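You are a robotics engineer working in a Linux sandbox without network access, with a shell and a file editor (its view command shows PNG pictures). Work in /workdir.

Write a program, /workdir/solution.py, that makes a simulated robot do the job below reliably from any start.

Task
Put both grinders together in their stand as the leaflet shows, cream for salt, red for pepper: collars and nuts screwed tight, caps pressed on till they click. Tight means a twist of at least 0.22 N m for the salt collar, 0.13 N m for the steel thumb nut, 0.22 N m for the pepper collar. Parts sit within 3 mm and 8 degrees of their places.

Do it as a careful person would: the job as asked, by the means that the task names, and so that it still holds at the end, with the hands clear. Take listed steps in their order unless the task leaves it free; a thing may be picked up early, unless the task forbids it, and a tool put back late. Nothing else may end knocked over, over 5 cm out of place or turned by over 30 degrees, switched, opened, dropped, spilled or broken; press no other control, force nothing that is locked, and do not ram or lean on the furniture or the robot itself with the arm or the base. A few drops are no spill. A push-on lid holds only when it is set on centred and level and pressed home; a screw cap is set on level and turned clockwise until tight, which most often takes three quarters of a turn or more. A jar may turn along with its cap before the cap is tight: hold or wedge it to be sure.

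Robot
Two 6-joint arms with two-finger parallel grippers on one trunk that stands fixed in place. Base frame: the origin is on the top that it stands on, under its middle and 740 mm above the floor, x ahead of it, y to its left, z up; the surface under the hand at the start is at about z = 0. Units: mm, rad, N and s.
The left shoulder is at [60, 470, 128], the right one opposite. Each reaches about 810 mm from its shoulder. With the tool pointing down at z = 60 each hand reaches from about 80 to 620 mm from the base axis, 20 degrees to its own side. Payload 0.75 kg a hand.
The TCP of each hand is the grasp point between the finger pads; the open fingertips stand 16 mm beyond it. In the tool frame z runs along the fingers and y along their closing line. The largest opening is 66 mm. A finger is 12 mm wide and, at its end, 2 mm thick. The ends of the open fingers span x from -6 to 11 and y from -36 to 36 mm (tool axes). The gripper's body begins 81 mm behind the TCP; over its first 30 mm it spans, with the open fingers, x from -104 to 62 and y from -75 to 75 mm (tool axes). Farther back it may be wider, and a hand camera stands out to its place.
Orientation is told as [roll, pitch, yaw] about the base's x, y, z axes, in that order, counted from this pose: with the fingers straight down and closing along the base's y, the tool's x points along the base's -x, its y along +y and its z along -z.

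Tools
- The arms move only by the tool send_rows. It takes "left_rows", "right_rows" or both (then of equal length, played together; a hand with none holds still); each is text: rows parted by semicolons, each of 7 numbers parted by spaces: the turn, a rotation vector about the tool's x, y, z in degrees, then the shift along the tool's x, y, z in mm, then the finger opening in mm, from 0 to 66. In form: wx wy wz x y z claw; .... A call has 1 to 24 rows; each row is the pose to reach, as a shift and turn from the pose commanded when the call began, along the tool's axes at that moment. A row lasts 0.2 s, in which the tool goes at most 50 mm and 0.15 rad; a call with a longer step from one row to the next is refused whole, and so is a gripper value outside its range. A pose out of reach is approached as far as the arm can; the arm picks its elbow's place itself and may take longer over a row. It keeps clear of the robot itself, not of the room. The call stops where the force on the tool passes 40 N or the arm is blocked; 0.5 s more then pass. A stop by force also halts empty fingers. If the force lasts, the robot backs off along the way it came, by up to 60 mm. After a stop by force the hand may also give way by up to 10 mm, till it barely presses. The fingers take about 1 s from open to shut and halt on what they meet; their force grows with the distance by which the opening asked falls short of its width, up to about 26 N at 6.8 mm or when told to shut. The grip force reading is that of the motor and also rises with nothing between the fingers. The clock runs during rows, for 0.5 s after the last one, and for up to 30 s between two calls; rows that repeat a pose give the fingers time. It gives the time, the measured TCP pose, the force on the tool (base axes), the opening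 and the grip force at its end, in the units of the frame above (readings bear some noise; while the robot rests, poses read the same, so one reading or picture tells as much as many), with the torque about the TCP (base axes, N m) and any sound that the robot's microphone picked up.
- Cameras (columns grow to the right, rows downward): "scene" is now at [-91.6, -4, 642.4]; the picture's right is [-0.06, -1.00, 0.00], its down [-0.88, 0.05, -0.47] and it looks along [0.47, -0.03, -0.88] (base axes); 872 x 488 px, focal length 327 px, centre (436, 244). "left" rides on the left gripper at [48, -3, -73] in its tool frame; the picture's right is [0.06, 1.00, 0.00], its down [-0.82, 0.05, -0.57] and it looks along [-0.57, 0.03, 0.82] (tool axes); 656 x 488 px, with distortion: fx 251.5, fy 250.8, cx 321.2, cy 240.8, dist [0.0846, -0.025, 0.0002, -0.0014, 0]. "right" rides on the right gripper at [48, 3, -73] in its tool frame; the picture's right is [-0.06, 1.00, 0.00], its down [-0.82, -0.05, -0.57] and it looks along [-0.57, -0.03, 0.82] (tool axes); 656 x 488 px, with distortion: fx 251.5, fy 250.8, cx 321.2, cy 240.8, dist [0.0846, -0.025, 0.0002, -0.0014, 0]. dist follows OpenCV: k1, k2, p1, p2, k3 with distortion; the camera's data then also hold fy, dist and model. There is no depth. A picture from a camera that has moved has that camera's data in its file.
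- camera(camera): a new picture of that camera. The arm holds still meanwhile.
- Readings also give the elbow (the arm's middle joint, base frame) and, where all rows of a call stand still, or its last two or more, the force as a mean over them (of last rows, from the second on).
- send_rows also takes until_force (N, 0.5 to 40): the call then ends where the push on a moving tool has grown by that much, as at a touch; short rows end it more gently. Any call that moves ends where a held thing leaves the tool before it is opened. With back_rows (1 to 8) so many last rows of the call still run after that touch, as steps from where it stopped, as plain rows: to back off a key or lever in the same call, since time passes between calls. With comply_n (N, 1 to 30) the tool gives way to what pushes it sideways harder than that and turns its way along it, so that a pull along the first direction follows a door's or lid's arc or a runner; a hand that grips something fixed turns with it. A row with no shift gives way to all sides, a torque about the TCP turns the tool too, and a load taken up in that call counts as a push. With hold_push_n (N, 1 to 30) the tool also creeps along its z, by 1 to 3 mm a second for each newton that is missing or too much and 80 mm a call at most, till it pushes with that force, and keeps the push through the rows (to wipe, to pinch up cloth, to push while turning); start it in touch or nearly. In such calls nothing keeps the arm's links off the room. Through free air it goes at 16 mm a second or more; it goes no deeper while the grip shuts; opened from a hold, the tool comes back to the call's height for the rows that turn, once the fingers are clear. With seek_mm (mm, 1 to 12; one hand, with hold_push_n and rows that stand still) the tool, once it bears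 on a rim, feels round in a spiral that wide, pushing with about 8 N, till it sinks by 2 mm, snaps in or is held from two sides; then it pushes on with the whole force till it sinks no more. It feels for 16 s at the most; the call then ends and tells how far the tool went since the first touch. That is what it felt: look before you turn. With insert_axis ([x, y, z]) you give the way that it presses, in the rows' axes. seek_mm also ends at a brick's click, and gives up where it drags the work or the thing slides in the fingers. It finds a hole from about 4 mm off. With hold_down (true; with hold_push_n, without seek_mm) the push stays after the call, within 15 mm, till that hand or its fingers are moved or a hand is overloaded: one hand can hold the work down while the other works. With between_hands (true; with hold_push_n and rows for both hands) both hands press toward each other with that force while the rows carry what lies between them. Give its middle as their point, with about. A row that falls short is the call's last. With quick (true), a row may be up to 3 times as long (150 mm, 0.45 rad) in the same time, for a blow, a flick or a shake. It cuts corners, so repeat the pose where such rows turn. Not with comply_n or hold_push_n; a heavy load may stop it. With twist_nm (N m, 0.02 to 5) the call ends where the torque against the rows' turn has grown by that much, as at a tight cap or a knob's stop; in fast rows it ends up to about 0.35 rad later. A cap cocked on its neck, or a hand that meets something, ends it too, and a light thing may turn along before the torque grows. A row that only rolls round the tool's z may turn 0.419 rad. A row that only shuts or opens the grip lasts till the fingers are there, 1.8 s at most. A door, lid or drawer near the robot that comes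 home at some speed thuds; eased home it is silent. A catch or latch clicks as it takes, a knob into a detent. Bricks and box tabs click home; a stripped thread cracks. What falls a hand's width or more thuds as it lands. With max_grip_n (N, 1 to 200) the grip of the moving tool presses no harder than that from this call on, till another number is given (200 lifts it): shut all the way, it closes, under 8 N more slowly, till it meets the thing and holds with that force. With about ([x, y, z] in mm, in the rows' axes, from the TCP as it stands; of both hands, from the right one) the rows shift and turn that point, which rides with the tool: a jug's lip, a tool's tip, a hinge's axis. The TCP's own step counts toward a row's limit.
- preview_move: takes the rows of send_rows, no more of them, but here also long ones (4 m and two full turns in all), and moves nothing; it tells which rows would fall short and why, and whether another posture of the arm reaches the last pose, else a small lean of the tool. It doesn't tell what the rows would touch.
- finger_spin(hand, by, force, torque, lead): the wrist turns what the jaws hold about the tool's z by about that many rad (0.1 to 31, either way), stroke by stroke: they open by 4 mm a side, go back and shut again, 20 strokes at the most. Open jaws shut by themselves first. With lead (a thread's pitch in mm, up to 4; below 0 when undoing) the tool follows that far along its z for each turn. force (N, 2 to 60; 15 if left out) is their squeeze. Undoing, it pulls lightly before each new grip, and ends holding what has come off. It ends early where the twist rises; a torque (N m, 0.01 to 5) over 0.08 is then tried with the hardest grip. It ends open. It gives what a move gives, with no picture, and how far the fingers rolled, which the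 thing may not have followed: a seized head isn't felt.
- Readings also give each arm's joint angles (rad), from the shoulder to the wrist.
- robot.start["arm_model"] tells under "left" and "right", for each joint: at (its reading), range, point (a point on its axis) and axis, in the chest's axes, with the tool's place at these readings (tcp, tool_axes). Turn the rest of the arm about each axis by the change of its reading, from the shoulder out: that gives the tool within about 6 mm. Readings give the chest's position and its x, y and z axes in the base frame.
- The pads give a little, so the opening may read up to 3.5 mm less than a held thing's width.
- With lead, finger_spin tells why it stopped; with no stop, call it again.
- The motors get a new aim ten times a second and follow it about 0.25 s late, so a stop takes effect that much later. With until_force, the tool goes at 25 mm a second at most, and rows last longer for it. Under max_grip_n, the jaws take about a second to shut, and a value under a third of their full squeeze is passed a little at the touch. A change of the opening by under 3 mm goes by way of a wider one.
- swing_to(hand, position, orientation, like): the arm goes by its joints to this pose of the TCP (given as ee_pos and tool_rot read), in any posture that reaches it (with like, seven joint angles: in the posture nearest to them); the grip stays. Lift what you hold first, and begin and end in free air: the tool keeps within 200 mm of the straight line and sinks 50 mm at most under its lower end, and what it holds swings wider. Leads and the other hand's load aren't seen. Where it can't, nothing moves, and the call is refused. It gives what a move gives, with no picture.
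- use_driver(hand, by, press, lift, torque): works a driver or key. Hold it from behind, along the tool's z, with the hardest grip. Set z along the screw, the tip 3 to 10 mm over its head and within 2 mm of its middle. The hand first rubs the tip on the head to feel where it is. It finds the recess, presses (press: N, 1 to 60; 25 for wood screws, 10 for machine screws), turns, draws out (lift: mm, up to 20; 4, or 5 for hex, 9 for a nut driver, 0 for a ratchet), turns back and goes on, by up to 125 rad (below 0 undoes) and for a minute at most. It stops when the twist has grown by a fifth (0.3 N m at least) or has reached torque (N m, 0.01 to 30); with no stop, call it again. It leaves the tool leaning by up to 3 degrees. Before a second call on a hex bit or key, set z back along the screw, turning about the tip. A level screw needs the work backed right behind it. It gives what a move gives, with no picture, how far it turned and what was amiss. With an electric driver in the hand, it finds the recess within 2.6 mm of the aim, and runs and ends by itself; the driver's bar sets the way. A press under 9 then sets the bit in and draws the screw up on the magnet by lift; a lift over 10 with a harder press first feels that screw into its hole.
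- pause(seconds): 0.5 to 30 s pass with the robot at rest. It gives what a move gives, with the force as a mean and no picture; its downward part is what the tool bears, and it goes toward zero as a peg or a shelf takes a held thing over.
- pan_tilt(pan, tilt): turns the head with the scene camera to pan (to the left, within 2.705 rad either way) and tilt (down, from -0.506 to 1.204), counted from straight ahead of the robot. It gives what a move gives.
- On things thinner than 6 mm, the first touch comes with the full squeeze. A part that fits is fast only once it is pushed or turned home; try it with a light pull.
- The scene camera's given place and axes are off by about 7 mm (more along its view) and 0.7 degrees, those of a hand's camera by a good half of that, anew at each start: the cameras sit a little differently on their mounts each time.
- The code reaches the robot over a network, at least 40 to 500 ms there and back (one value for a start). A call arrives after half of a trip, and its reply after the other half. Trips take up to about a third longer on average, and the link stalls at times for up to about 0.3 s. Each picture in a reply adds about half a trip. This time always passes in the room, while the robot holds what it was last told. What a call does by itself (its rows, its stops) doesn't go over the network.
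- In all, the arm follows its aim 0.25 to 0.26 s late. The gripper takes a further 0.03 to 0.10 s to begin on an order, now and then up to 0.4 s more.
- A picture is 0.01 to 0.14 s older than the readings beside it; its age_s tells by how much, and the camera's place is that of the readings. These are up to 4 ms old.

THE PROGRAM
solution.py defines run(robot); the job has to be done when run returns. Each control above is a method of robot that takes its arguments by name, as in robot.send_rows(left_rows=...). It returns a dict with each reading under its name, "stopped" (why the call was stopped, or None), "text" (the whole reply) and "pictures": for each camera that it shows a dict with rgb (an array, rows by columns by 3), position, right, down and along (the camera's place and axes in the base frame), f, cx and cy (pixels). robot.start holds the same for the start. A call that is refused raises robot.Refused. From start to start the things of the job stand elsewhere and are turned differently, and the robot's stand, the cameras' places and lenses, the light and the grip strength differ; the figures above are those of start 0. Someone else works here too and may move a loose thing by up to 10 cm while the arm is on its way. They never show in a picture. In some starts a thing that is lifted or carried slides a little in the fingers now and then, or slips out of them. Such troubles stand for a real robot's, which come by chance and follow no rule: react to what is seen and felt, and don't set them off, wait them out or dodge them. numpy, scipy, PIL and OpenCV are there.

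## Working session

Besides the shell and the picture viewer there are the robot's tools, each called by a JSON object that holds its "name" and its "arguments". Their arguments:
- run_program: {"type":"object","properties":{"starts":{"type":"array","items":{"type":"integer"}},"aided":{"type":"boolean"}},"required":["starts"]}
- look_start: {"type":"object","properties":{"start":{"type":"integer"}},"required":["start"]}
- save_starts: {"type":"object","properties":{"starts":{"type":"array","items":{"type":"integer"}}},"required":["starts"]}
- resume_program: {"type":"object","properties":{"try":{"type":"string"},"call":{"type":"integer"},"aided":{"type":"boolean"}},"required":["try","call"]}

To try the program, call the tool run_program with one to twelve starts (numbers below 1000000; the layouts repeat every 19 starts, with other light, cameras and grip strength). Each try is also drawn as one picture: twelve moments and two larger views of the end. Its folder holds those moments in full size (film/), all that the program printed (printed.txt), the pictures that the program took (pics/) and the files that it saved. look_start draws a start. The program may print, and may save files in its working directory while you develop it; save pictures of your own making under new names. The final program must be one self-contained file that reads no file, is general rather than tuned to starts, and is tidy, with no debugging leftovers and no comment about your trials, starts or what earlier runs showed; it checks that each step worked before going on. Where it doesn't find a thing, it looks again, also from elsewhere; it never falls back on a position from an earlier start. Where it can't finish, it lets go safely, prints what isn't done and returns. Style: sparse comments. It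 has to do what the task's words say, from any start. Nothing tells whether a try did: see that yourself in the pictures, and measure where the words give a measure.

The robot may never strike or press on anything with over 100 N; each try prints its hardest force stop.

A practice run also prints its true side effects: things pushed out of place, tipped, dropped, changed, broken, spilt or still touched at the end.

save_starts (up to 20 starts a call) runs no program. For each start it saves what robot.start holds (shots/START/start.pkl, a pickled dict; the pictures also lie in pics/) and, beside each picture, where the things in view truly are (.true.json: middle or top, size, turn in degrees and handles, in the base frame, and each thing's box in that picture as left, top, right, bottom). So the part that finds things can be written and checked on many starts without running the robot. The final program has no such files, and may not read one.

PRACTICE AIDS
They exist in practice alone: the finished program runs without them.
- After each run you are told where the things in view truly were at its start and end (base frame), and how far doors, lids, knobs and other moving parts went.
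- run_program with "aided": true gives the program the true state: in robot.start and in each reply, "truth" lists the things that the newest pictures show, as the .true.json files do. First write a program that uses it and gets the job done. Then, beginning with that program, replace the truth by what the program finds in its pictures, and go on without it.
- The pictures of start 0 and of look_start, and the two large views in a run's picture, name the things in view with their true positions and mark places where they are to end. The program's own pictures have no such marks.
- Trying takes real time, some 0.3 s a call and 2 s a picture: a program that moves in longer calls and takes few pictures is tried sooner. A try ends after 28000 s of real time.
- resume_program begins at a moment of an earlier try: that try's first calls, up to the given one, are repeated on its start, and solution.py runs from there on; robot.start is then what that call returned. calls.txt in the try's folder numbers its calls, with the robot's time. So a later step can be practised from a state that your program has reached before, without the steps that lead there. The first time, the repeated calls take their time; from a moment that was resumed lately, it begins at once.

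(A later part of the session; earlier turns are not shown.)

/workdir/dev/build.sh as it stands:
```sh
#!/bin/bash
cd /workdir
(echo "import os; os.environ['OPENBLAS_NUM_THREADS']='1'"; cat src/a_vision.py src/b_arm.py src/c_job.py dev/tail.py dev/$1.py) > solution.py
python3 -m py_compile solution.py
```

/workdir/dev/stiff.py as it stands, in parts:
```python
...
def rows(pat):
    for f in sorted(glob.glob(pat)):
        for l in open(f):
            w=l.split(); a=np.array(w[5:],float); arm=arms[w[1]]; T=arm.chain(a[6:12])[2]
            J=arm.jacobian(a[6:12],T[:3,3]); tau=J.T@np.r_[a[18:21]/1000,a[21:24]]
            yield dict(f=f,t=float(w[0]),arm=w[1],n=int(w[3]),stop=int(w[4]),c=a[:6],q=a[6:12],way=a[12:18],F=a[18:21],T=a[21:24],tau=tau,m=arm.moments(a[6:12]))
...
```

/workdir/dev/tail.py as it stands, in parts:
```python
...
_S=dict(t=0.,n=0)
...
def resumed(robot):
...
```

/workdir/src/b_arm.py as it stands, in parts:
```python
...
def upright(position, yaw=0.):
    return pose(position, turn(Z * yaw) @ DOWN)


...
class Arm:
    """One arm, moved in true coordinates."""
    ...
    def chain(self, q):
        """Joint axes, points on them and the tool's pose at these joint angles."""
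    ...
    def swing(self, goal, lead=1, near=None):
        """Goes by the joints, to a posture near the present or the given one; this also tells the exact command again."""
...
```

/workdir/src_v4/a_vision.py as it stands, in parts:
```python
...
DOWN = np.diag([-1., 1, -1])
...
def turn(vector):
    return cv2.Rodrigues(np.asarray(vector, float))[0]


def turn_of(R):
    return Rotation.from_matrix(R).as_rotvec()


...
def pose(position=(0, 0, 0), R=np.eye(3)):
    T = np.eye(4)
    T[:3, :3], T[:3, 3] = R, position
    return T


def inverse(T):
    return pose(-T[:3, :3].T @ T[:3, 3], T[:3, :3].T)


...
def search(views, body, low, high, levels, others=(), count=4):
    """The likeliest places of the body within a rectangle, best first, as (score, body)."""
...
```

```bash
cd /workdir; for s in 38 43 45 50; do echo == $s; awk '/CK pepperwasher/{f=1} f' runs/022_start$s/notes.txt | grep -v -E "  go|  bear|measure pepper nut|regrip|turn 2.[89]|   off|   foot" | cut -c1-420 | head -50; done
```

```text
== 38
452 CK pepperwasher
452 preview [  57.6 -349.1   20.9] 1.05  row 2 (row 2: the arm would meet the robot's body; short by 54.0 mm and 0.0 rad; no clear posture reaches the last pose from here; it does with the tool turned by [-0.506,
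452 preview [  57.1 -348.9   20.9] 1.31  row 2 (row 2: the arm would meet the robot's body; short by 17.0 mm and 0.0 rad; no clear posture reaches the last pose from here; it does with the tool turned by [-0.07, 
458 pick pepper nut [  58.6 -346.9    4.0] [ 0.0  2.3 -0.0] 0.64 yaw 1.57 lean 0.20
462 gripped 19.90 miss [ 0.2 -0.6  0.3] seen [ 0.6  0.0 -0.1] in hand [-2.9 -0.1 19.5] 0.54
470 set down [ 245.8 -195.3    4.5] [ 246.2 -194.8    4.0]
476 pick pepper nut [ 245.8 -195.3    4.0] [ 1.3 -0.4 -0.2] 0.70 yaw -0.00 lean 0.00
482 gripped 19.90 miss [-0.5 -0.3 -1.1] seen [-0.4 -1.1  0.5] in hand [-0.4 -0.0 17.3] 0.70
486 inspect far 19.90 in hand [-0.5 -0.2 17.3] ax[ 0.0 -0.2] 0.66 target [ 1.1 -0.7  0.1] 0.54
489 inspect near 19.90 in hand [-0.4 -0.1 17.3] ax[ 0.0 -0.2] 0.71 target [-0.3  0.1  0.1] 0.51
494 peck nut [  0.2   1.1 123.5] rest 123.80
494 CK peppernutdown
497 turn 1.43 [ -0.2  -0.2 123.2] F [-0.7  0.1  5.7] T [10.0  7.0  0.0] 19.90 False
678 STOP stopped in row 18 (right hand): the torque grew by the amount asked; the commanded pose is F [-0.3 -1.7 -0.6] T [15.0 -5.0 -3.0]
679 turn 2.18 [  0.2   0.1 117.8] F [-0.6  1.2  0.1] T [-7.0  2.0  0.0] 19.10 True
696 steady [-0.1  3.7  1.1] 0.50 [ 1.3  0.0  2.9 -0.0 -1.3  0.0]
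698 steady [-0.3 -1.8  1.1] 0.59 [ 1.3  0.2  2.7 -0.0 -1.3  0.0]
704 steadied 49.60 [-0.9 -1.8  0.1] [ 0.8  0.4 -0.9]
704 CK peppersteady
707 over nut [1.5 0.6 0.1] 0.64 lean 0.07 [ 1.4  0.6  0.8 -0.0  1.6  0.3]
721 STOP stopped in row 20 (left hand): the torque grew by the amount asked; the commanded pose is  F [ 0.6 -2.8  6.1] T [17.0  4.0 -1.0]
722 tighten 0.55 F [-0.2 -1.0  0.1] T -3.37 19.30 True
729 LAB free- -0.05:-1:26.2 -0.10:0:26.2 -0.15:2:26.2 -0.20:-1:26.2
734 LAB free+ 0.05:2:26.2 0.10:-2:26.2 0.14:-1:26.2 0.20:2:26.2
750 LAB undo -0.02:-13:19.5 -0.06:-16:19.5 -0.10:-15:19.5 -0.15:-12:19.5 -0.19:-12:19.3 -0.23:-8:19.3 -0.27:-4:19.3 -0.31:-10:19.3 -0.35:-9:19.3 -0.39:-10:19.3 -0.44:-4:19.3
776 LAB redo 0.03:2:19.3 0.06:2:19.3 0.10:3:19.3 0.14:8:19.3 0.18:10:19.3 0.22:7:19.3 0.26:11:19.3 0.30:11:19.3 0.34:8:19.3 0.38:13:19.3 0.42:12:19.3 0.45:12:19.3 0.49:14:19.1 0.53:18:19.1 0.57:20:19.1 0.61:18:19.1 0.65:25:19.1 0.68:23:19.3 0.72:26:19.3 0.76:27:19.3 0.80:26:19.5 0.84:25:19.5 0.88:27:19.7 0.92:24:19.7
800 CK peppernut
802 pick pepper cap [ 159.8 -271.2    4.0] [-2.2  1.1  0.1] 0.86 yaw -0.00 lean 0.00
808 gripped 38.90 miss [ 0.3 -0.1  0.0] seen [ 0.3 -0.9  0.2] in hand [ 2.1 -0.0 21.9] 0.83
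812 inspect far 38.90 in hand [ 2.0 -0.0 22.2] ax[-0.5 -0.1] 0.84 target [-0.2  0.4 -0.0] 0.57
816 inspect near 38.90 in hand [ 2.1 -0.2 22.1] ax[-0.5  0.2] 0.73 target [-1.4 -0.1 -0.0] 0.39
822 peck cap [  0.2   0.9 114.6] rest 117
823 SOUND ['heard: snap']
823 CK peppercapdown
828 measure pepper cap [  0.3  -0.1 113.7] ax[-0.2  0.4] 0.69 group 0.52 [ 0.8  0.0 -2.4] seat 114
832 CK peppercap
== 43
422 CK pepperwasher
422 preview [  62.1 -345.2   20.9] 1.05  row 1, 2 (row 1: the arm would meet the robot's body; short by 5.0 mm and 0.035 rad; no clear posture reaches the last pose from here)
422 preview [  61.6 -345.0   20.9] 1.31  row 2 (row 2: the arm would meet the robot's body; short by 44.0 mm and 0.0 rad; no clear posture reaches the last pose from here; it does with the tool turned by [-0.227,
422 preview [  61.0 -345.0   20.9] 1.57  row 2 (row 2: the arm would meet the robot's body; short by 62.0 mm and 0.017 rad; no clear posture reaches the last pose from here; it does with the tool turned by [-0.19
422 preview [  60.5 -345.0   20.9] 1.83  row 1, 2 (row 1: the arm would meet the robot's body; short by 11.0 mm and 0.105 rad; no clear posture reaches the last pose from here)
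422 preview [  63.1 -343.5   21.1] 1.05  row 1, 2 (row 1: the arm would meet the robot's body; short by 4.0 mm and 0.017 rad; no clear posture reaches the last pose from here; it does with the tool turned by [-0.
427 pick pepper nut [  63.0 -343.1    4.0] [ 0.8  2.0 -0.1] 0.66 yaw 1.31 lean 0.35
431 gripped 19.40 miss [ 0.6 -0.1  0.9] seen [0.3 0.0 0.1] in hand [-2.6  0.0 19.8] 0.57
438 set down [ 257.5 -198.7    6.5] [ 256.9 -199.0    4.0]
444 pick pepper nut [ 257.5 -198.7    4.0] [ 0.6 -0.2 -0.0] 0.72 yaw -0.00 lean 0.00
449 gripped 19.10 miss [-0.1  0.6 -0.7] seen [0.1 0.4 0.3] in hand [-1.4 -0.1 17.2] 0.59
453 inspect far 19.10 in hand [-1.5 -0.4 17.2] ax[0.0 0.0] 0.59 target [ 0.2  0.0 -0.1] 0.52
456 inspect near 19.10 in hand [-1.5 -0.4 17.2] ax[0.0 0.0] 0.64 target [-0.1 -0.2 -0.1] 0.45
460 peck nut [  0.6  -0.3 123.5] rest 123.80
460 CK peppernutdown
464 turn 1.44 [  0.3  -2.3 123.0] F [1.6 1.1 5.8] T [12.0  1.0  2.0] 19.10 False
635 STOP stopped in row 14 (right hand): the torque grew by the amount asked; the commanded pose is F [-0.5  0.6  0.5] T [11.0 -4.0 -2.0]
636 turn 1.54 [  0.0   0.6 118.1] F [0.3 1.8 0.0] T [-8.0  8.0  1.0] 18.90 True
652 steady [2.6 5.4 4.2] 0.40 [ 1.2 -0.0  2.9  0.0 -1.2 -0.0]
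654 steady [-1.7 -0.5 -0.2] 0.25 [ 1.2  0.2  2.7  0.0 -1.2 -0.0]
654 MISHAP the grinder does not show from the side
681 STOP stopped in row 3 (right hand): the torque grew by the amount asked; the commanded pose is  F [ 0.0 -1.5 -0.8] T [ 4.0 -8.0 -4.0]
682 turn 0.05 [  1.0  -0.1 119.2] F [0.8 0.4 0.5] T [-9.0  4.0  3.0] 19.80 True
697 steady [0.5 0.0 1.4] 0.45 [ 1.2 -0.0  2.9  0.0 -1.2 -0.0]
699 steady [-0.2  0.8  0.0] 0.39 [ 1.2  0.2  2.8  0.0 -1.2 -0.0]
704 steadied 49.10 [-0.4 -1.1  0.1] [ 1.0  0.4 -2.1]
704 CK peppersteady
707 over nut [2.1 1.1 0.3] 0.54 lean 0.20 [ 1.4  0.6  0.8 -0.1  1.5  0.3]
716 STOP stopped in row 6 (left hand): the torque grew by the amount asked; the commanded pose is n F [ 0.7 -1.1  1.1] T [ 8.0  2.0 -8.0]
717 tighten 0.12 F [-0.4  1.0 -0.5] T 0.77 19.80 True
723 LAB free- -0.04:-2:26.8 -0.09:-0:26.8 -0.14:-2:26.8 -0.19:2:26.8
727 LAB free+ 0.04:1:26.8 0.09:3:26.8 0.14:1:26.8 0.19:0:26.8
743 LAB undo -0.02:-16:19.1 -0.07:-14:19.1 -0.10:-16:19.1 -0.14:-10:19.1 -0.18:-15:19.1 -0.23:-13:19.1 -0.26:-8:19.1 -0.30:-17:19.1 -0.33:-15:19.1 -0.37:-19:19.1 -0.42:-9:19.1
761 LAB redo 0.01:2:19.1 0.04:6:19.1 0.08:14:19.1 0.11:17:19.1 0.15:15:18.9 0.19:17:18.9 0.23:21:18.9 0.27:23:18.9 0.31:10:18.9 0.35:19:18.9 0.39:19:19.1 0.42:22:19.1 0.46:25:19.1 0.50:27:19.1 0.53:31:19.1 0.57:32:19.4 0.61:33:19.4 0.65:32:19.4 0.68:41:19.6
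783 CK peppernut
785 pick pepper cap [ 167.1 -271.7    4.0] [ 0.7  3.9 -0.5] 0.76 yaw -0.00 lean 0.00
790 gripped 38.70 miss [-0.2 -0.2 -0.5] seen [ 0.2 -0.5 -0.4] in hand [ 0.5 -0.1 21.4] 0.83
793 inspect far 38.70 in hand [ 0.3 -0.2 21.6] ax[0.5 0.1] 0.73 target [ 0.0  0.3 -0.2] 0.51
797 inspect near 38.70 in hand [ 0.4 -0.2 21.8] ax[0.3 0.2] 0.68 target [-0.0 -0.1 -0.0] 0.39
804 SOUND ['heard: snap']
804 peck cap [  0.7   0.3 113.5] rest 117
804 CK peppercapdown
808 measure pepper cap [  0.3   0.1 113.6] ax[-0.5  0.0] 0.65 group 0.50 [ 0.0  0.8 -2.4] seat 114
812 CK peppercap
== 45
369 CK pepperwasher
369 preview [  60.3 -342.1   20.9] 1.05  row 2 (row 2: the arm would meet the robot's body; short by 41.0 mm and 0.0 rad; no clear posture reaches the last pose from here; it does with the tool turned by [-0.244,
369 preview [  59.8 -341.9   20.9] 1.31  row 2 (row 2: the arm would meet the robot's body; short by 15.0 mm and 0.0 rad; no clear posture reaches the last pose from here; it does with the tool turned by [-0.07, 
373 pick pepper nut [  61.3 -339.9    4.0] [ 0.1 -1.9 -0.0] 0.69 yaw 1.57 lean 0.20
377 gripped 19.80 miss [ 0.6 -0.2 -1.2] seen [-0.5  0.0 -0.1] in hand [-1.6 -0.1 18.5] 0.64
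385 set down [ 246.7 -344.7    2.6] [ 246.3 -345.1    4.0]
390 pick pepper nut [ 246.7 -344.7    4.0] [-0.8 -0.1 -0.2] 0.72 yaw -0.00 lean 0.00
393 gripped 19.80 miss [-0.1 -0.2 -0.2] seen [-0.2  0.1  0.1] in hand [-1.4 -0.0 17.7] 0.59
397 inspect far 19.80 in hand [-1.4 -0.2 17.7] ax[0.1 0.1] 0.54 target [ 0.1 -0.2 -0.0] 0.58
399 inspect near 19.80 in hand [-1.4 -0.2 17.7] ax[0.1 0.1] 0.59 target [-0.2  0.0 -0.0] 0.56
402 peck nut [  0.0  -0.1 124.4] rest 123.80
402 CK peppernutdown
405 turn 1.44 [ -0.2  -1.2 123.9] F [ 1.3  1.1 10.7] T [-15.0   0.0   6.0] 19.80 False
567 STOP stopped in row 16 (right hand): the torque grew by the amount asked; the commanded pose is F [-1.2 -0.5  0.7] T [ 2.0  5.0 -7.0]
568 turn 1.89 [ -0.5   0.5 118.7] F [0.2 1.1 0.2] T [-14.0  10.0  -1.0] 19.70 True
582 steady [ 2.3  4.9 -1.3] 0.35 [ 1.2 -0.0  2.9  0.1 -1.3 -0.0]
584 steady [-2.9 -5.6 -1.5] 0.51 [ 1.2  0.2  2.7  0.0 -1.3 -0.0]
588 steadied 49.00 [0.3 1.7 0.2] [ 0.3 -0.3 -2.3]
588 CK peppersteady
591 over nut [-0.4 -0.2  0.3] 0.57 lean 0.19 [ 1.3  0.6  0.8 -0.0  1.5  0.3]
600 STOP stopped in row 9 (left hand): the torque grew by the amount asked; the commanded pose is n F [ 1.0 -2.7  0.9] T [ 9.0 -1.0 -5.0]
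600 tighten 0.18 F [ 0.3 -1.0 -0.4] T -0.56 19.40 True
606 LAB free- -0.04:3:26.5 -0.10:-0:26.5 -0.15:3:26.5 -0.19:-1:26.5
609 LAB free+ 0.04:-1:26.5 0.09:0:26.5 0.14:0:26.5 0.19:0:26.5
622 LAB undo -0.01:-15:19.8 -0.06:-14:19.8 -0.10:-9:19.8 -0.14:-11:19.8 -0.18:-9:19.8 -0.23:-13:19.8 -0.26:-10:19.8 -0.30:-9:19.8 -0.35:-9:19.8 -0.38:-11:19.9 -0.43:-11:19.9
641 LAB redo 0.02:5:19.9 0.06:9:19.9 0.10:6:19.8 0.14:6:19.8 0.18:8:19.7 0.22:2:19.4 0.27:-2:19.3 0.30:2:19.3 0.34:3:19.2 0.37:15:19.1 0.41:12:19.1 0.45:12:19.1 0.49:12:19.2 0.53:18:19.2 0.57:19:19.2 0.60:20:19.2 0.65:18:19.3 0.68:21:19.3 0.72:28:19.3 0.76:25:19.3 0.79:30:19.4 0.84:22:19.4 0.87:36:19.4
662 CK peppernut
664 pick pepper cap [ 163.2 -265.0    4.0] [-0.1 -1.3  0.1] 0.85 yaw 0.00 lean 0.00
668 gripped 38.80 miss [-0.9  0.7 -0.5] seen [-0.3 -0.3  0.0] in hand [ 1.1 -0.1 21.9] 0.76
671 inspect far 38.80 in hand [ 1.2 -0.1 21.9] ax[-0.7  0.2] 0.76 target [1.0 0.1 0.0] 0.56
674 inspect near 38.80 in hand [ 1.3 -0.2 21.8] ax[-0.7  0.5] 0.73 target [-0.7  0.0  0.0] 0.50
678 SOUND ['heard: snap']
678 peck cap [  0.9   0.2 113.9] rest 117
678 CK peppercapdown
682 measure pepper cap [  0.0   0.0 113.9] ax[ 0.6 -0.2] 0.71 group 0.57 [ 0.8  0.0 -2.4] seat 114
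686 CK peppercap
== 50
473 CK pepperwasher
473 preview [  57.8 -357.7   20.9] 1.05  row 2 (row 2: the arm would meet the robot's body; short by 71.0 mm and 0.035 rad; no clear posture reaches the last pose from here; it does with the tool turned by [-0.50
473 preview [  57.3 -357.5   20.9] 1.31  row 2 (row 2: the arm would meet the robot's body; short by 18.0 mm and 0.0 rad; no clear posture reaches the last pose from here; it does with the tool turned by [-0.227,
473 preview [  56.7 -357.5   20.9] 1.57  row 2 (row 2: the arm would meet the robot's body; short by 29.0 mm and 0.017 rad; no clear posture reaches the last pose from here; it does with the tool turned by [-0.17
473 preview [  56.2 -357.5   20.9] 1.83  row 1, 2 (row 1: the arm would meet the robot's body; short by 5.0 mm and 0.052 rad; no clear posture reaches the last pose from here)
473 preview [  58.8 -356.0   21.1] 1.05  row 2 (row 2: the arm would meet the robot's body; short by 71.0 mm and 0.035 rad; no clear posture reaches the last pose from here; it does with the tool turned by [-0.22
479 pick pepper nut [  58.7 -355.5    4.0] [-0.3 -0.7 -0.1] 0.64 yaw 1.31 lean 0.35
483 gripped 19.20 miss [-0.2 -0.0 -0.6] seen [-0.5 -0.1  0.1] in hand [-2.1  0.2 19.2] 0.56
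489 set down [ 247.4 -202.0   12.2] [ 246.2 -202.6    4.0]
495 pick pepper nut [ 247.4 -202.0    4.0] [ 9.7 -0.5 -0.2] 0.75 yaw -0.00 lean 0.00
500 gripped 18.90 miss [-0.1 -0.7 -0.3] seen [-0.2 -0.7  0.2] in hand [-0.7 -0.0 17.6] 0.76
504 inspect far 18.90 in hand [-0.8 -0.2 17.6] ax[-0.2  0.0] 0.68 target [ 0.1 -0.3  0.1] 0.63
506 inspect near 18.90 in hand [-0.8 -0.2 17.6] ax[-0.2  0.0] 0.69 target [-0.1 -0.1  0.1] 0.59
508 peck nut [  0.2   0.2 124.0] rest 123.80
508 CK peppernutdown
510 turn 1.45 [ -0.0  -0.6 123.8] F [-0.2 -0.6  5.5] T [2.0 4.0 2.0] 18.90 False
699 STOP stopped in row 12 (right hand): the torque grew by the amount asked; the commanded pose is F [-1.3 -1.0 -0.4] T [-14.0  -1.0  -5.0]
700 turn 1.34 [ -0.8   0.8 118.0] F [0.5 1.3 2.0] T [-24.0   2.0  -1.0] 18.90 True
716 steady [ 2.1 -0.3  1.8] 0.58 [ 1.3 -0.0  2.9 -0.1 -1.3  0.0]
719 steady [-0.6 -0.6 -0.7] 0.64 [ 1.3  0.2  2.7 -0.1 -1.3  0.0]
724 steadied 49.70 [-0.2 -1.3 -0.3] [-0.5  0.4 -0.7]
724 CK peppersteady
727 over nut [0.5 0.7 0.5] 0.54 lean 0.16 [1.3 0.6 0.8 0.0 1.6 0.4]
737 STOP stopped in row 9 (left hand): the torque grew by the amount asked; the commanded pose is n F [ 1.0 -1.3  1.8] T [ 8.0 -5.0 -5.0]
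738 tighten 0.22 F [ 0.5 -1.0 -0.4] T -0.14 18.90 True
744 LAB free- -0.04:0:25.9 -0.09:0:25.9 -0.15:1:25.9 -0.19:2:25.9
748 LAB free+ 0.04:1:25.9 0.09:-1:25.9 0.14:1:25.9 0.18:-2:25.9
763 LAB undo -0.02:-11:19.6 -0.06:-8:19.6 -0.10:-9:19.6 -0.15:-3:19.2 -0.19:-2:19.2 -0.22:-9:18.9 -0.26:-16:18.9 -0.29:-15:18.9 -0.33:-17:18.9 -0.37:-15:18.9 -0.41:-14:18.9
780 LAB redo 0.00:10:18.9 0.04:16:18.9 0.08:14:18.9 0.12:11:18.9 0.15:17:18.9 0.20:16:18.9 0.23:22:18.9 0.27:16:18.9 0.31:22:18.9 0.35:21:18.9 0.39:24:18.9 0.43:23:18.9 0.46:29:19.2 0.50:27:19.2 0.54:31:19.2 0.58:29:19.2 0.61:34:19.2
803 CK peppernut
805 pick pepper cap [ 159.9 -279.3    4.0] [ 0.1 -0.0 -0.3] 0.79 yaw 0.00 lean 0.00
810 gripped 38.50 miss [-0.3  0.4 -0.6] seen [ 0.1  0.3 -0.2] in hand [ 1.0 -0.0 22.0] 0.83
814 inspect far 38.50 in hand [ 1.1 -0.1 22.0] ax[-0.4  0.3] 0.82 target [-0.1 -0.0 -0.1] 0.58
818 inspect near 38.50 in hand [ 1.0 -0.2 22.2] ax[-0.3  0.4] 0.78 target [-1.7 -0.2 -0.1] 0.38
823 peck cap [  0.6   1.5 117.4] rest 117
826 SOUND ['heard: snap']
827 CK peppercapdown
832 measure pepper cap [  0.1  -0.1 113.8] ax[-0.2  0.4] 0.80 group 0.63 [ 1.6  0.8 -3.2] seat 114
836 CK peppercap
```

```bash
cd /workdir; grep -h "LAB c" runs/022_start*/notes.txt | sed -E 's/(-?[0-9.]+):(-?[0-9]+):[0-9.]+/\2/g'; for s in 44 47 55; do echo == $s; grep -v -E "  go|  bear|preview|   off" runs/022_start$s/notes.txt | cut -c1-230 | tail -75; done
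```

```text
276 LAB cundo -12 -28 -23 -19 -16 -13 -9 -10 -7 -9
289 LAB credo 6 3 4 5 6 10 15 19 19 28 28 35
292 LAB cundo -13 -25 -18 -14 -9 -9 -10 -9 -9 -9
304 LAB credo 3 5 6 3 7 5 10 13 19 22 28 34
260 LAB cundo -8 -20 -22 -13 -11 -10 -6 -9 -6 -10
272 LAB credo 3 2 4 5 6 6 6 10 22 22 27 28 28 29 34
263 LAB cundo -15 -24 -27 -23 -9 -15 -8 -7 -7 -7
273 LAB credo 6 5 3 4 8 11 9 15 23 23 36
225 LAB cundo -11 -26 -14 -12 -11 -6 -8 -9 -7 -7
236 LAB credo 6 5 3 3 9 5 5 10 20 19 30 28 34
231 LAB cundo -17 -24 -17 -21 -14 -11 -12 -7 -12 -9
239 LAB credo 5 5 9 10 9 10 20 23 27 31 33
235 LAB cundo -22 -27 -23 -17 -12 -13 -8 -6 -8 -8
249 LAB credo 4 5 2 3 6 6 9 18 24 24 27 20 28 27 31 26 27 26
294 LAB cundo -8 -24 -25 -16 -16 -13 -9 -7 -8 -9
310 LAB credo 5 1 6 5 6 7 10 15 20 28 31 30 28 30 33
276 LAB cundo -9 -24 -20 -11 -15 -7 -6 -8 -7 -9
293 LAB credo 7 9 2 6 12 10 10 19 18 26 22 25 21 31 32 26 32 36
256 LAB cundo -13 -27 -18 -13 -9 -10 -7 -8 -9 -5
266 LAB credo 7 2 5 4 7 9 9 13 14 25 27 32 37
== 44
2 mount [-0.7  1.7  1.8 -0.0 -0.0 -0.0] 0.97
5 mount [-3.2  1.0  0.1 -0.0 -0.0  0.0] 0.99
67 calibration 33 6 [2.4 0.9 0.8 0.6 0.5 0.5 0.4 0.3 0.1] [ 0.1 -0.0 -0.1  0.5 -0.9 -0.4]
67 calibration 34 5 [1.9 1.1 1.0 0.7 0.6 0.6 0.5 0.3 0.2] [-1.8 -0.6  0.2  4.8  0.3 -2.0]
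67 confirmed [('collar', 0.81), ('head', 0.81), ('seal', 0.73), ('cap', 0.88), ('ring', 0.84)]
67 jar [248.0 304.9   3.9] 0.64
67 spring [ 54.6 156.6   3.8] 0.55
67 cone [ 94.1 194.5   3.8] 0.85
67 washer [ 59.1 236.0  11.2] 0.69
67 nut [ 63.2 314.0   4.1] 0.71
67 confirmed [('collar', 0.81), ('head', 0.8), ('seal', 0.91), ('cap', 0.82), ('ring', 0.83)]
67 jar [ 231.6 -349.6    4.3] 0.67
67 spring [  43.0 -195.4    4.4] 0.59
67 cone [  80.9 -235.1    3.2] 0.89
67 washer [  44.9 -275.8   10.6] 0.62
67 nut [  46.7 -353.7    3.8] 0.74
96 pick pepper jar [ 231.6 -349.6    4.0] [-0.1 -0.1  0.2] 0.70 yaw -0.00 lean 0.00
102 gripped 51.00 miss [-0.7  0.0  0.7] seen [ 0.1 -0.6  0.4] in hand [ 0.4 -0.0 60.0] 0.64
106 inspect far 51.00 in hand [ 0.0 -0.3 59.9] ax[0.4 0.2] 0.64 target [ 0.3  0.3 -0.2] 0.62
109 inspect near 51.00 in hand [ 0.0 -0.2 59.9] ax[0.4 0.2] 0.68 target [-1.0 -0.6 -0.0] 0.41
114    foot [ 0.6 -0.9 15.9] for 13 F -0.50
115    foot [ 1.0  0.1 13.1] for 9 F -0.80
118    foot [-0.1  0.4  0.3] for -0.44 F -1.40
119    foot [-0.2  0.4  0.2] for -3.44 F 2.60
120    foot [0.2 0.6 0.2] for -6.44 F 16.80
120 peck jar [0.2 0.6 0.2] rest 0
126 measure pepper jar [-0.3  0.3 -0.3] ax[-0.4  0.2] 0.65 group 0.42 [ 0.8 -0.8 -6.4] seat 0
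129 CK pepperjar
138 pick pepper seal [ 136.7 -351.8   11.0] [ 0.1 -0.0  0.3] 0.89 yaw 1.05 lean 0.00
143 gripped 46.20 miss [-0.3  0.1  0.2] seen [-0.5  0.3  1.1] in hand [ 2.8  0.0 15.5] 0.65
147 STOP stopped in row 12 (right hand): the held thing left the tool; the commanded pose is now th F [1.7 0.9 0.1] T [12.0 -2.0  1.0]
147 MISHAP the seal slipped out of the fingers
160 confirmed [('collar', 0.81), ('head', 0.77), ('cap', 0.83), ('ring', 0.72), ('spring', 0.52), ('cone', 0.79), ('washer', 0.58), ('nut', 0.79)]
160 find seal [(0.54, array([ 152.7, -188.7,    8.6])), (-0.25, array([ 226.3, -124.5,    4.2])), (-0.27, array([  60.9, -128.7,    4.9])), (-0.3, array([ 262.2, -124.6,    5.8]))]
164 pick pepper seal [ 152.7 -188.7   11.0] [ 1.2  0.2 -0.0] 0.31 yaw -0.00 lean 0.00
184 confirmed [('collar', 0.78), ('head', 0.77), ('cap', 0.8), ('ring', 0.79), ('spring', 0.61), ('cone', 0.8), ('washer', 0.66), ('nut', 0.69)]
184 find seal [(0.5, array([ 152.9, -188.7,    7.0])), (-0.03, array([ 108.5, -106.4,   12.8])), (-0.06, array([ 185.6, -105.7,    4.2])), (-0.15, array([122.1, -24.6,  11.4]))]
191 pick pepper seal [ 152.9 -188.7    4.0] [ 1.1  0.1 -0.1] 0.26 yaw -0.00 lean 0.00
191 MISHAP the seal cannot be found within reach
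204 confirmed [('collar', 0.8), ('head', 0.77), ('cap', 0.84), ('ring', 0.73), ('spring', 0.45), ('cone', 0.8), ('washer', 0.6), ('nut', 0.73)]
204 find seal [(0.55, array([ 152.6, -188.7,    8.3])), (-0.26, array([ 225.2, -124.6,    4.7])), (-0.28, array([  62.1, -128.8,    5.4])), (-0.29, array([ 261.7, -124.6,    8.2]))]
208 pick pepper seal [ 152.6 -188.7   11.0] [2.5 0.4 0.5] 0.31 yaw -0.00 lean 0.00
228 confirmed [('collar', 0.8), ('head', 0.78), ('cap', 0.78), ('ring', 0.77), ('spring', 0.62), ('cone', 0.74), ('washer', 0.63), ('nut', 0.68)]
228 find seal [(0.51, array([ 152.9, -188.7,    6.9])), (-0.01, array([ 108.6, -106.0,   12.0])), (-0.03, array([ 186.4, -104.8,    2.4])), (-0.09, array([119.0, -21.4,   9.3]))]
234 pick pepper seal [ 152.9 -188.7    4.0] [ 1.3  0.4 -0.1] 0.26 yaw -0.00 lean 0.00
234 MISHAP the seal cannot be found within reach
246 confirmed [('collar', 0.79), ('head', 0.77), ('cap', 0.83), ('ring', 0.73), ('spring', 0.52), ('cone', 0.81), ('washer', 0.62), ('nut', 0.8)]
246 find seal [(0.54, array([ 152.7, -188.9,    8.8])), (-0.29, array([ 262.0, -124.7,    8.0])), (-0.31, array([ 225.3, -124.7,   11.4])), (-0.36, array([  54.8, -129.1,    6.2]))]
250 pick pepper seal [ 152.7 -188.9   11.0] [ 1.2  0.4 -0.0] 0.32 yaw -0.00 lean 0.00
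271 confirmed [('collar', 0.81), ('head', 0.78), ('cap', 0.75), ('ring', 0.73), ('spring', 0.57), ('cone', 0.69), ('washer', 0.59), ('nut', 0.67)]
271 find seal [(0.47, array([ 153.0, -188.6,    8.1])), (0.01, array([ 109.6, -104.7,    2.2])), (-0.09, array([118.9, -20.9,   9.0])), (-0.1, array([ 186.0, -104.8,    2.7]))]
276 pick pepper seal [ 153.0 -188.6   11.0] [2.0 0.2 0.5] 0.33 yaw -0.00 lean 0.00
276 MISHAP the seal cannot be found within reach
289 confirmed [('collar', 0.81), ('head', 0.77), ('cap', 0.83), ('ring', 0.73), ('spring', 0.39), ('cone', 0.81), ('washer', 0.6), ('nut', 0.81)]
289 find seal [(0.55, array([ 152.7, -188.8,    8.3])), (-0.28, array([  62.5, -128.7,    5.7])), (-0.32, array([ 262.1, -124.2,    6.8])), (-0.35, array([ 224.5, -124.7,   12.0]))]
294 pick pepper seal [ 152.7 -188.8   11.0] [ 2.8 -0.1  0.2] 0.33 yaw -0.00 lean 0.00
314 confirmed [('collar', 0.81), ('head', 0.78), ('cap', 0.78), ('ring', 0.8), ('spring', 0.59), ('cone', 0.8), ('washer', 0.64), ('nut', 0.7)]
314 find seal [(0.41, array([ 154.1, -188.3,   12.4])), (0.1, array([ 109.6, -105.6,    3.8])), (-0.12, array([121.9, -23.5,  11.3])), (-0.21, array([110.5, -52.3,   3.2]))]
320 pick pepper seal [ 154.1 -188.3   11.0] [ 1.1 -0.0  0.4] 0.32 yaw -0.00 lean 0.00
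320 MISHAP the seal cannot be found within reach
332 confirmed [('collar', 0.81), ('head', 0.77), ('cap', 0.82), ('ring', 0.72), ('spring', 0.45), ('cone', 0.84), ('washer', 0.6), ('nut', 0.8)]
332 find seal [(0.53, array([ 152.7, -188.8,    8.6])), (-0.32, array([ 261.9, -124.4,    7.0])), (-0.33, array([  62.3, -128.6,   10.9])), (-0.34, array([ 224.9, -124.5,   11.9]))]
336 pick pepper seal [ 152.7 -188.8   11.0] [2.5 0.4 0.4] 0.32 yaw -0.00 lean 0.00
357 confirmed [('collar', 0.8), ('head', 0.79), ('cap', 0.76), ('ring', 0.75), ('spring', 0.63), ('cone', 0.71), ('washer', 0.63), ('nut', 0.66)]
357 find seal [(0.51, array([ 152.9, -188.7,    6.9])), (0.03, array([ 109.5, -105.7,    3.5])), (-0.03, array([106.2, -61.6,   3.8])), (-0.12, array([121.8, -24.6,  12.2]))]
364 pick pepper seal [ 152.9 -188.7    4.0] [ 1.2  0.1 -0.1] 0.26 yaw -0.00 lean 0.00
364 MISHAP the seal cannot be found within reach
== 47
153 regrip 49.60 [-1.2 -0.3 20.3]
158 turn 2.88 [-1.8 -1.9 70.1] F [ 0.5 -0.8  6.8] T [12.0  8.0  1.0] 49.40 False
162 measure pepper collar [-0.1 -0.1 70.1] ax[ 0.3 -0.1] 0.65 group 0.62 [-1.6 -0.8 -2.4] seat 66
166 regrip 49.30 [-0.7  0.1 20.9]
171 turn 2.90 [ 0.5 -0.9 69.2] F [ 0.0 -0.8  1.6] T [-6.0 10.0  1.0] 49.30 False
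175 measure pepper collar [-0.2 -0.2 69.1] ax[0.4 0.2] 0.62 group 0.61 [ 1.6  0.8 -1.6] seat 66
176 regrip 49.80 [-1.8 -0.5 21.3]
181 turn 2.89 [-1.7 -1.9 69.4] F [-0.6 -0.1 -0.1] T [6.0 4.0 0.0] 49.80 False
185 measure pepper collar [-0.1 -0.1 69.1] ax[ 0.3 -0.1] 0.66 group 0.64 [ 0.0  0.0 -0.8] seat 66
188 regrip 49.00 [-0.4  0.4 20.3]
195 turn 2.89 [-0.5 -0.8 67.0] F [-1.1  0.4  8.2] T [-5.0 30.0  5.0] 49.00 False
199 measure pepper collar [-0.2 -0.1 67.2] ax[ 0.4 -0.0] 0.66 group 0.62 [ 0.8  0.0 -2.4] seat 66
202 regrip 49.90 [-0.8  0.8 21.1]
206 STOP stopped in row 7 (right hand): the torque grew by the amount asked; the commanded pose is  F [-1.0 -0.8  0.7] T [-3.0  2.0 -2.0]
207 turn 0.63 [ 0.1  1.5 66.2] F [-1.3  0.3  0.0] T [-2.0 -1.0  0.0] 49.90 True
210 measure pepper collar [-0.1 -0.1 66.7] ax[ 0.3 -0.1] 0.65 group 0.65 [ 0.8  0.8 -0.8] seat 66
214 cup [-0.2 -1.0 16.2] [-0.3 -1.1  1.0]
216 regrip 40.20 [-0.5 -0.5 33.1]
219 tighten at [-0.8  1.6 28.3]
220 STOP stopped in row 4 (right hand): the torque grew by the amount asked; the commanded pose is  F [-1.1 -0.1  1.9] T [ 1.0  4.0 -3.0]
221 tighten 0.04 [ 0.1 -0.5 66.5] F [-0.1 -1.0 -0.7] T [-4.0  3.0  5.0] 40.30 True
235 LAB cundo -0.00:-22:40.3 -0.02:-27:40.3 -0.04:-23:40.3 -0.08:-17:40.3 -0.12:-12:40.3 -0.13:-13:40.3 -0.16:-8:40.3 -0.19:-6:40.3 -0.21:-8:40.3 -0.24:-8:40.3
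249 LAB credo 0.01:4:40.3 0.03:5:40.3 0.06:2:40.3 0.08:3:40.3 0.11:6:40.3 0.13:6:40.3 0.15:9:40.3 0.17:18:40.3 0.19:24:40.3 0.20:24:40.3 0.23:27:40.3 0.26:20:40.3 0.28:28:40.3 0.30:27:40.3 0.33:31:40.3 0.35:26:40.3 0.38:27:40.3 0.
254 measure pepper collar [ 0.1 -0.0 66.7] ax[-0.6 -0.3] 0.72 group 0.70 [-0.8 -0.8 -3.2] seat 66
257 CK peppercollar
259 pick pepper spring [  67.9 -199.6    4.0] [-0.1  0.5  0.2] 0.52 yaw -0.00 lean 0.00
263 gripped 10.40 miss [ 0.2 -0.6  0.4] seen [0.0 0.0 0.0] in hand [ 2.3  0.0 18.3] 0
266 inspect far 10.40 in hand [ 2.3  0.0 18.3] ax[-0.0  0.1] 0.59 target [-0.2  0.1  0.2] 0.69
268 inspect near 10.40 in hand [ 2.3  0.0 18.3] ax[-0.0  0.1] 0.59 target [0.1 0.1 0.2] 0.68
270    foot [ -0.7  -0.6 122.1] for 122 F 0.50
271    foot [ -0.7  -0.8 117.1] for 118 F 0.70
273    foot [-0.1  0.4 83.3] for 82.50 F 5.30
274    foot [ 0.1  1.1 83.1] for 79.50 F 11.60
274 peck spring [ 0.1  1.1 83.1] rest 82.50
278 measure pepper spring [-0.1  0.3 86.3] ax[-1.0  0.9] 0.54 group 0.63 [0.0 0.8 0.0] seat 82.50
281 measure pepper spring [-0.1 -0.1 86.3] ax[-0.1 -0.1] 0.62 group 0.67 [ 0.0 -0.8  0.8] seat 82.50
284 measure pepper spring [ 0.3  0.1 88.1] ax[-0.4  0.5] 0.47 group 0.69 [0.0 0.8 0.8] seat 82.50
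284 MISHAP the spring does not sit in its place
286 pick pepper spring [210.6 -54.1  98.3] [-0.2 -0.4 -0.0] -0.69 yaw -0.00 lean 0.00
295 confirmed [('head', 0.81), ('cap', 0.78), ('ring', 0.85), ('cone', 0.67), ('washer', -1.0), ('nut', -1.0)]
295 find spring [(0.24, array([ 294.6, -167.9,    4.3])), (0.21, array([ 288.7, -164.8,    4.6])), (0.15, array([ 244.3, -164.0,    5.5])), (0.12, array([ 105.1, -148.9,    4.1]))]
310 confirmed [('head', 0.8), ('cap', 0.81), ('ring', 0.83), ('cone', 0.84), ('washer', 0.62), ('nut', 0.75)]
310 find spring [(0.46, array([162.2, -52.7,   2.8])), (0.45, array([159.6, -68.3,   5.7])), (0.31, array([ 134.1, -347.9,    4.3])), (0.27, array([ 134.0, -372.3,    3.9]))]
316 pick pepper spring [162.2 -52.7   4.0] [ -2.2 -13.7  -0.0] 0.26 yaw -0.00 lean 0.00
319 pick pepper spring [159.6 -68.3   4.0] [ 0.2  3.2 -0.0] 0.25 yaw 0.26 lean 0.00
324 pick pepper spring [ 134.1 -347.9    4.0] [-0.3  3.1 -0.0] 0.20 yaw 1.05 lean 0.00
324 MISHAP the spring cannot be found within reach
335 confirmed [('head', 0.81), ('cap', 0.78), ('ring', 0.86), ('cone', 0.67), ('washer', -1.0), ('nut', -1.0)]
335 find spring [(0.23, array([ 290.7, -166.0,    2.7])), (0.22, array([ 245.5, -160.9,    9.1])), (0.16, array([ 106.4, -149.0,    5.0])), (0.09, array([ 135.6, -151.3,    2.0]))]
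349 confirmed [('head', 0.81), ('cap', 0.86), ('ring', 0.87), ('cone', 0.86), ('washer', 0.63), ('nut', 0.77)]
349 find spring [(0.52, array([160.1, -68.4,   5.6])), (0.45, array([161.1, -52.7,   4.0])), (0.3, array([ 134.6, -372.4,    2.9])), (0.22, array([ 131.4, -348.6,    3.9]))]
354 pick pepper spring [160.1 -68.4   4.0] [ 0.2  3.0 -0.0] 0.20 yaw 0.26 lean 0.00
358 pick pepper spring [161.1 -52.7   4.0] [ -1.4 -13.6   0.1] 0.19 yaw -0.00 lean 0.00
358 MISHAP the spring cannot be found within reach
367 confirmed [('head', 0.8), ('cap', 0.79), ('ring', 0.87), ('cone', 0.66), ('washer', -1.0), ('nut', -1.0)]
367 find spring [(0.22, array([ 294.6, -171.1,    3.9])), (0.22, array([ 251.0, -161.1,    8.3])), (0.22, array([ 290.2, -164.9,    3.4])), (0.03, array([ 106.6, -149.5,    2.8]))]
382 confirmed [('head', 0.81), ('cap', 0.86), ('ring', 0.84), ('cone', 0.85), ('washer', 0.63), ('nut', 0.75)]
382 find spring [(0.52, array([160.4, -68.1,   5.5])), (0.44, array([161.4, -52.8,   4.1])), (0.29, array([ 134.8, -372.4,    3.0])), (0.25, array([ 131.8, -348.5,    3.7]))]
387 pick pepper spring [160.4 -68.1   4.0] [0.6 2.9 0.0] 0.26 yaw 0.26 lean 0.00
391 pick pepper spring [161.4 -52.8   4.0] [ -1.2 -13.0  -0.0] 0.25 yaw -0.00 lean 0.00
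391 MISHAP the spring cannot be found within reach
400 confirmed [('head', 0.82), ('cap', 0.78), ('ring', 0.87), ('cone', 0.67), ('washer', -1.0), ('nut', -1.0)]
400 find spring [(0.23, array([ 250.1, -161.2,    7.7])), (0.22, array([ 290.8, -165.9,    2.5])), (0.16, array([ 106.3, -151.0,    2.5])), (0.05, array([ 149.5, -151.6,    1.6]))]
415 confirmed [('head', 0.82), ('cap', 0.84), ('ring', 0.87), ('cone', 0.87), ('washer', 0.66), ('nut', 0.77)]
415 find spring [(0.45, array([161.6, -52.7,   3.8])), (0.4, array([158.6, -68.2,   5.5])), (0.26, array([ 133.5, -372.6,    3.3])), (0.22, array([ 131.8, -348.1,    3.9]))]
420 pick pepper spring [161.6 -52.7   4.0] [ 0.4 -1.6  0.0] -0.27 yaw -0.00 lean 0.00
424 pick pepper spring [158.6 -68.2   4.0] [1.5 2.9 0.0] 0.21 yaw 0.26 lean 0.00
424 MISHAP the spring cannot be found within reach
433 confirmed [('head', 0.81), ('cap', 0.8), ('ring', 0.86), ('cone', 0.67), ('washer', -1.0), ('nut', -1.0)]
433 find spring [(0.23, array([ 290.5, -165.4,    3.1])), (0.22, array([ 294.5, -172.2,    4.6])), (0.21, array([ 249.1, -161.3,    7.3])), (0.16, array([ 137.6, -179.4,    2.9]))]
448 confirmed [('head', 0.82), ('cap', 0.85), ('ring', 0.88), ('cone', 0.87), ('washer', 0.68), ('nut', 0.76)]
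448 find spring [(0.46, array([158.0, -68.1,   5.6])), (0.44, array([161.3, -52.6,   3.9])), (0.3, array([ 134.2, -347.8,    4.6])), (0.28, array([ 133.2, -371.4,    5.0]))]
453 pick pepper spring [158.0 -68.1   4.0] [ 1.7  3.2 -0.0] 0.24 yaw 0.26 lean 0.00
457 pick pepper spring [161.3 -52.6   4.0] [ 0.8 -1.2  0.1] -0.36 yaw -0.00 lean 0.00
457 MISHAP the spring cannot be found within reach
== 55
149    foot [ 1.3 -0.3 74.1] for 69.45 F 4.90
150    foot [ 2.3 -0.4 66.7] for 65.45 F 3.60
151    foot [ 3.2  0.1 66.1] for 63 F 6.20
151 peck seal [ 3.2  0.1 66.1] rest 63
156 measure pepper seal [ 0.1  0.3 62.5] ax[0.5 0.3] 0.80 group 0.63 [ 0.8  0.0 -3.2] seat 62
159 CK pepperseal
161 pick pepper collar [ 252.9 -278.6    4.0] [-1.8 -0.1 -0.3] 0.64 yaw 0.26 lean 0.00
167 gripped 49.80 miss [ 0.7 -1.3  0.4] seen [ 0.6 -2.1  0.3] in hand [-1.9  0.0 16.3] 0.39
170 inspect far 49.80 in hand [-1.9 -0.2 15.6] ax[0.2 0.7] 0.66 target [-0.4 -0.1 -0.1] 0.69
173 inspect near 49.80 in hand [-2.1 -0.2 15.8] ax[0.5 0.4] 0.62 target [ 2.3  1.3 -0.0] 0.58
176    foot [ 0.3 -0.6 79.1] for 75 F 8.50
176 peck collar [ 0.3 -0.6 79.1] rest 72.50
177 inspect near 49.80 in hand [-2.1 -0.2 15.8] ax[0.6 0.4] 0.60 target [-0.1  0.3 -0.0] 0.59
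181    foot [-0.8 -0.8 77.3] for 75 F -0.50
182    foot [-0.7 -0.9 75.5] for 71 F 7.80
182 peck collar [-0.7 -0.9 75.5] rest 72.50
183 inspect near 49.80 in hand [-2.0 -0.2 15.8] ax[0.7 0.4] 0.58 target [0.5 0.0 0.0] 0.55
187    foot [ 0.2 -0.3 75.3] for 72.51 F 3.00
188    foot [ 0.6 -0.4 75.1] for 68.51 F 10.10
188 peck collar [ 0.6 -0.4 75.1] rest 72.50
189 inspect near 49.80 in hand [-2.3 -0.2 15.9] ax[1.2 0.4] 0.61 target [1.1 1.4 0.1] 0.44
193    foot [-0.4 -0.3 75.1] for 72.09 F 6.20
193 peck collar [-0.4 -0.3 75.1] rest 72.50
194 inspect near 49.80 in hand [-2.3 -0.2 15.8] ax[1.4 0.4] 0.60 target [-0.5  0.7  0.0] 0.45
198    foot [ 0.7  0.3 75.1] for 72.09 F 2.90
199    foot [-0.1  0.7 74.8] for 68.09 F 12.10
199 peck collar [-0.1  0.7 74.8] rest 72.50
200 inspect near 49.80 in hand [-2.1 -0.3 15.6] ax[1.3 0.5] 0.58 target [0.8 1.8 0.0] 0.48
204    foot [ 1.1 -0.6 75.2] for 71.82 F 4.40
205    foot [ 1.7 -0.5 75.2] for 67.82 F 12.30
205 peck collar [ 1.7 -0.5 75.2] rest 72.50
206 inspect near 49.80 in hand [-2.4 -0.2 15.7] ax[1.6 0.4] 0.60 target [1.4 0.7 0.0] 0.41
210    foot [-0.6  0.7 74.8] for 72.20 F 4.30
211    foot [-0.7  1.0 74.7] for 68.20 F 12.10
211 peck collar [-0.7  1.0 74.7] rest 72.50
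212 inspect near 49.80 in hand [-2.4 -0.3 15.6] ax[1.9 0.7] 0.58 target [-2.3 -1.5  0.0] 0.34
215    foot [-0.8  0.7 75.0] for 71.75 F 2.70
216    foot [-0.8  0.8 74.9] for 67.75 F 10.80
216 peck collar [-0.8  0.8 74.9] rest 72.50
217 inspect near 49.80 in hand [-2.4 -0.3 15.6] ax[2.1 0.6] 0.59 target [-0.0  1.6  0.0] 0.52
221    foot [ 1.4  0.3 75.1] for 71.94 F 0.20
222    foot [ 1.3  0.7 74.9] for 67.94 F 11.00
222 peck collar [ 1.3  0.7 74.9] rest 72.50
223 inspect near 49.80 in hand [-2.3 -0.3 15.5] ax[1.6 0.7] 0.57 target [0.3 0.5 0.0] 0.41
227    foot [-0.8  0.3 75.2] for 71.94 F 5.40
228    foot [-1.1  0.7 75.1] for 67.94 F 16.70
228 peck collar [-1.1  0.7 75.1] rest 72.50
228 inspect near 49.50 in hand [-2.3 -0.3 15.5] ax[2.0 0.7] 0.57 target [-1.1  1.1 -0.0] 0.52
233    foot [-0.5  0.8 75.4] for 72.08 F 4.80
234    foot [ 0.6  1.3 74.9] for 68.08 F 13.80
234 peck collar [ 0.6  1.3 74.9] rest 72.50
235 inspect near 49.50 in hand [-2.6 -0.3 15.4] ax[2.5 0.8] 0.59 target [0.4 1.0 0.0] 0.42
239    foot [ 0.9 -0.1 75.2] for 71.93 F 1.50
240    foot [ 0.9  0.2 75.1] for 67.93 F 10.80
240 peck collar [ 0.9  0.2 75.1] rest 72.50
240 inspect near 49.50 in hand [-2.5 -0.3 15.3] ax[2.4 0.8] 0.56 target [ 0.2  2.8 -0.0] 0.51
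244    foot [-2.7  1.0 75.3] for 72.07 F 5.40
245    foot [-3.2  1.7 74.8] for 68.07 F 14.80
245 peck collar [-3.2  1.7 74.8] rest 72.50
246 inspect near 49.50 in hand [-2.8 -0.5 15.2] ax[2.9 1.3] 0.57 target [-0.8  0.8  0.0] 0.42
250    foot [ 1.8  1.3 75.3] for 71.76 F 6.10
250 peck collar [ 1.8  1.3 75.3] rest 72.50
250 MISHAP the collar does not go on
254 STOP stopped in row 14 (right hand): the force on the tool passed its limit at 53 N (the readin F [-0.3  0.2  4.0] T [-5.0  0.0  3.0]
255 MISHAP the right arm was stopped
256 STOP stopped in row 3 (right hand): the force on the tool passed its limit at 51 N (the reading F [-1.0  0.8  5.4] T [-17.0  -3.0  -5.0]
258 MISHAP the right arm was stopped
259 STOP stopped in row 3 (right hand): the force on the tool passed its limit at 50 N (the reading F [-0.8  0.2  5.6] T [-19.0  -8.0  -3.0]
260 MISHAP the right arm was stopped
262 STOP stopped in row 3 (right hand): the force on the tool passed its limit at 55 N (the reading F [-2.0  0.4  5.7] T [-22.0   0.0  -5.0]
263 MISHAP the right arm was stopped
264 STOP stopped in row 3 (right hand): the force on the tool passed its limit at 54 N (the reading F [0.0 0.8 6.4] T [-17.0  -4.0  -2.0]
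265 MISHAP the right arm was stopped
268 STOP stopped in row 3 (right hand): the force on the tool passed its limit at 51 N (the reading F [-1.0 -0.7  5.5] T [-19.0  -3.0  -2.0]
271 STOP stopped in row 3 (right hand): the force on the tool passed its limit at 51 N (the reading F [ 0.0 -0.1  2.8] T [-2.0 -5.0 -1.0]
```

```bash
cd /workdir; cat > dev/x10.py <<'E'
def run(robot):
    robot,_=resumed(robot)
    arm=Arm(robot,'right'); arm.swing(upright((100,-270,120),1.2))
    def scan(R,z,op,x=60):
        origin=inverse(arm.chain(arm.command)[2]); rows=[]
        for d in (200,70):
            st=origin@pose(np.array([x,-470+d,z])-R@[-.7,0,14],R)
            rows.append(' '.join(f'{v:.3f}' for v in (*np.degrees(turn_of(st[:3,:3])),*st[:3,3],op)))
        t=robot.preview_move(right_rows='; '.join(rows))['text']
        m=re.search(r'row (\d): ([^;]*); short by ([\d.]+) mm and ([\d.]+)',t)
        if not m: return '  ok '
        return f"{70+float(m[3]):4.0f}{'b' if 'body' in m[2] else 'r' if 'reach' in m[2] else '?'}" if m[1]=='2' else ' row1'
    for op,z in ((34,10),(66,10),(34,45),(34,80)):
        print('opening',op,'z',z,' yaw-radial:',np.degrees(np.array([-1.57,-1,-.5,-.25,0,.25,.5,1,1.4])))
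        for lean in (0,.2,.35,.5,.7,.9,1.1):
            print(lean,' '.join(scan(turn(Z*(np.pi/2+dy))@DOWN@turn(Y*lean),z,op) for dy in ((-1.57,-1,-.5,-.25,0,.25,.5,1,1.4) if (op,z)==(34,10) else (-1.57,-.5,0,.5))))
    print('reversed')
    for dy in (-2.9,-2.4,-2):
        print(dy,' '.join(scan(turn(Z*(np.pi/2+dy))@DOWN@turn(-Y*lean),10,34) for lean in (0,.2,.35,.5,.7,.9)))
    print('tangential neg lean',' '.join(scan(DOWN@turn(-Y*lean),10,34) for lean in (0,.2,.35,.5,.7,.9)))
    for x in (30,45,75,90):
        print('x',x,' '.join(scan(turn(Z*np.arctan2(110,x-60))@DOWN@turn(Y*lean),10,34,x) for lean in (.2,.35,.5,.7,.9)))
    print(_S['last']['text'])
E
dev/build.sh x10
```

```text
(no output)
```

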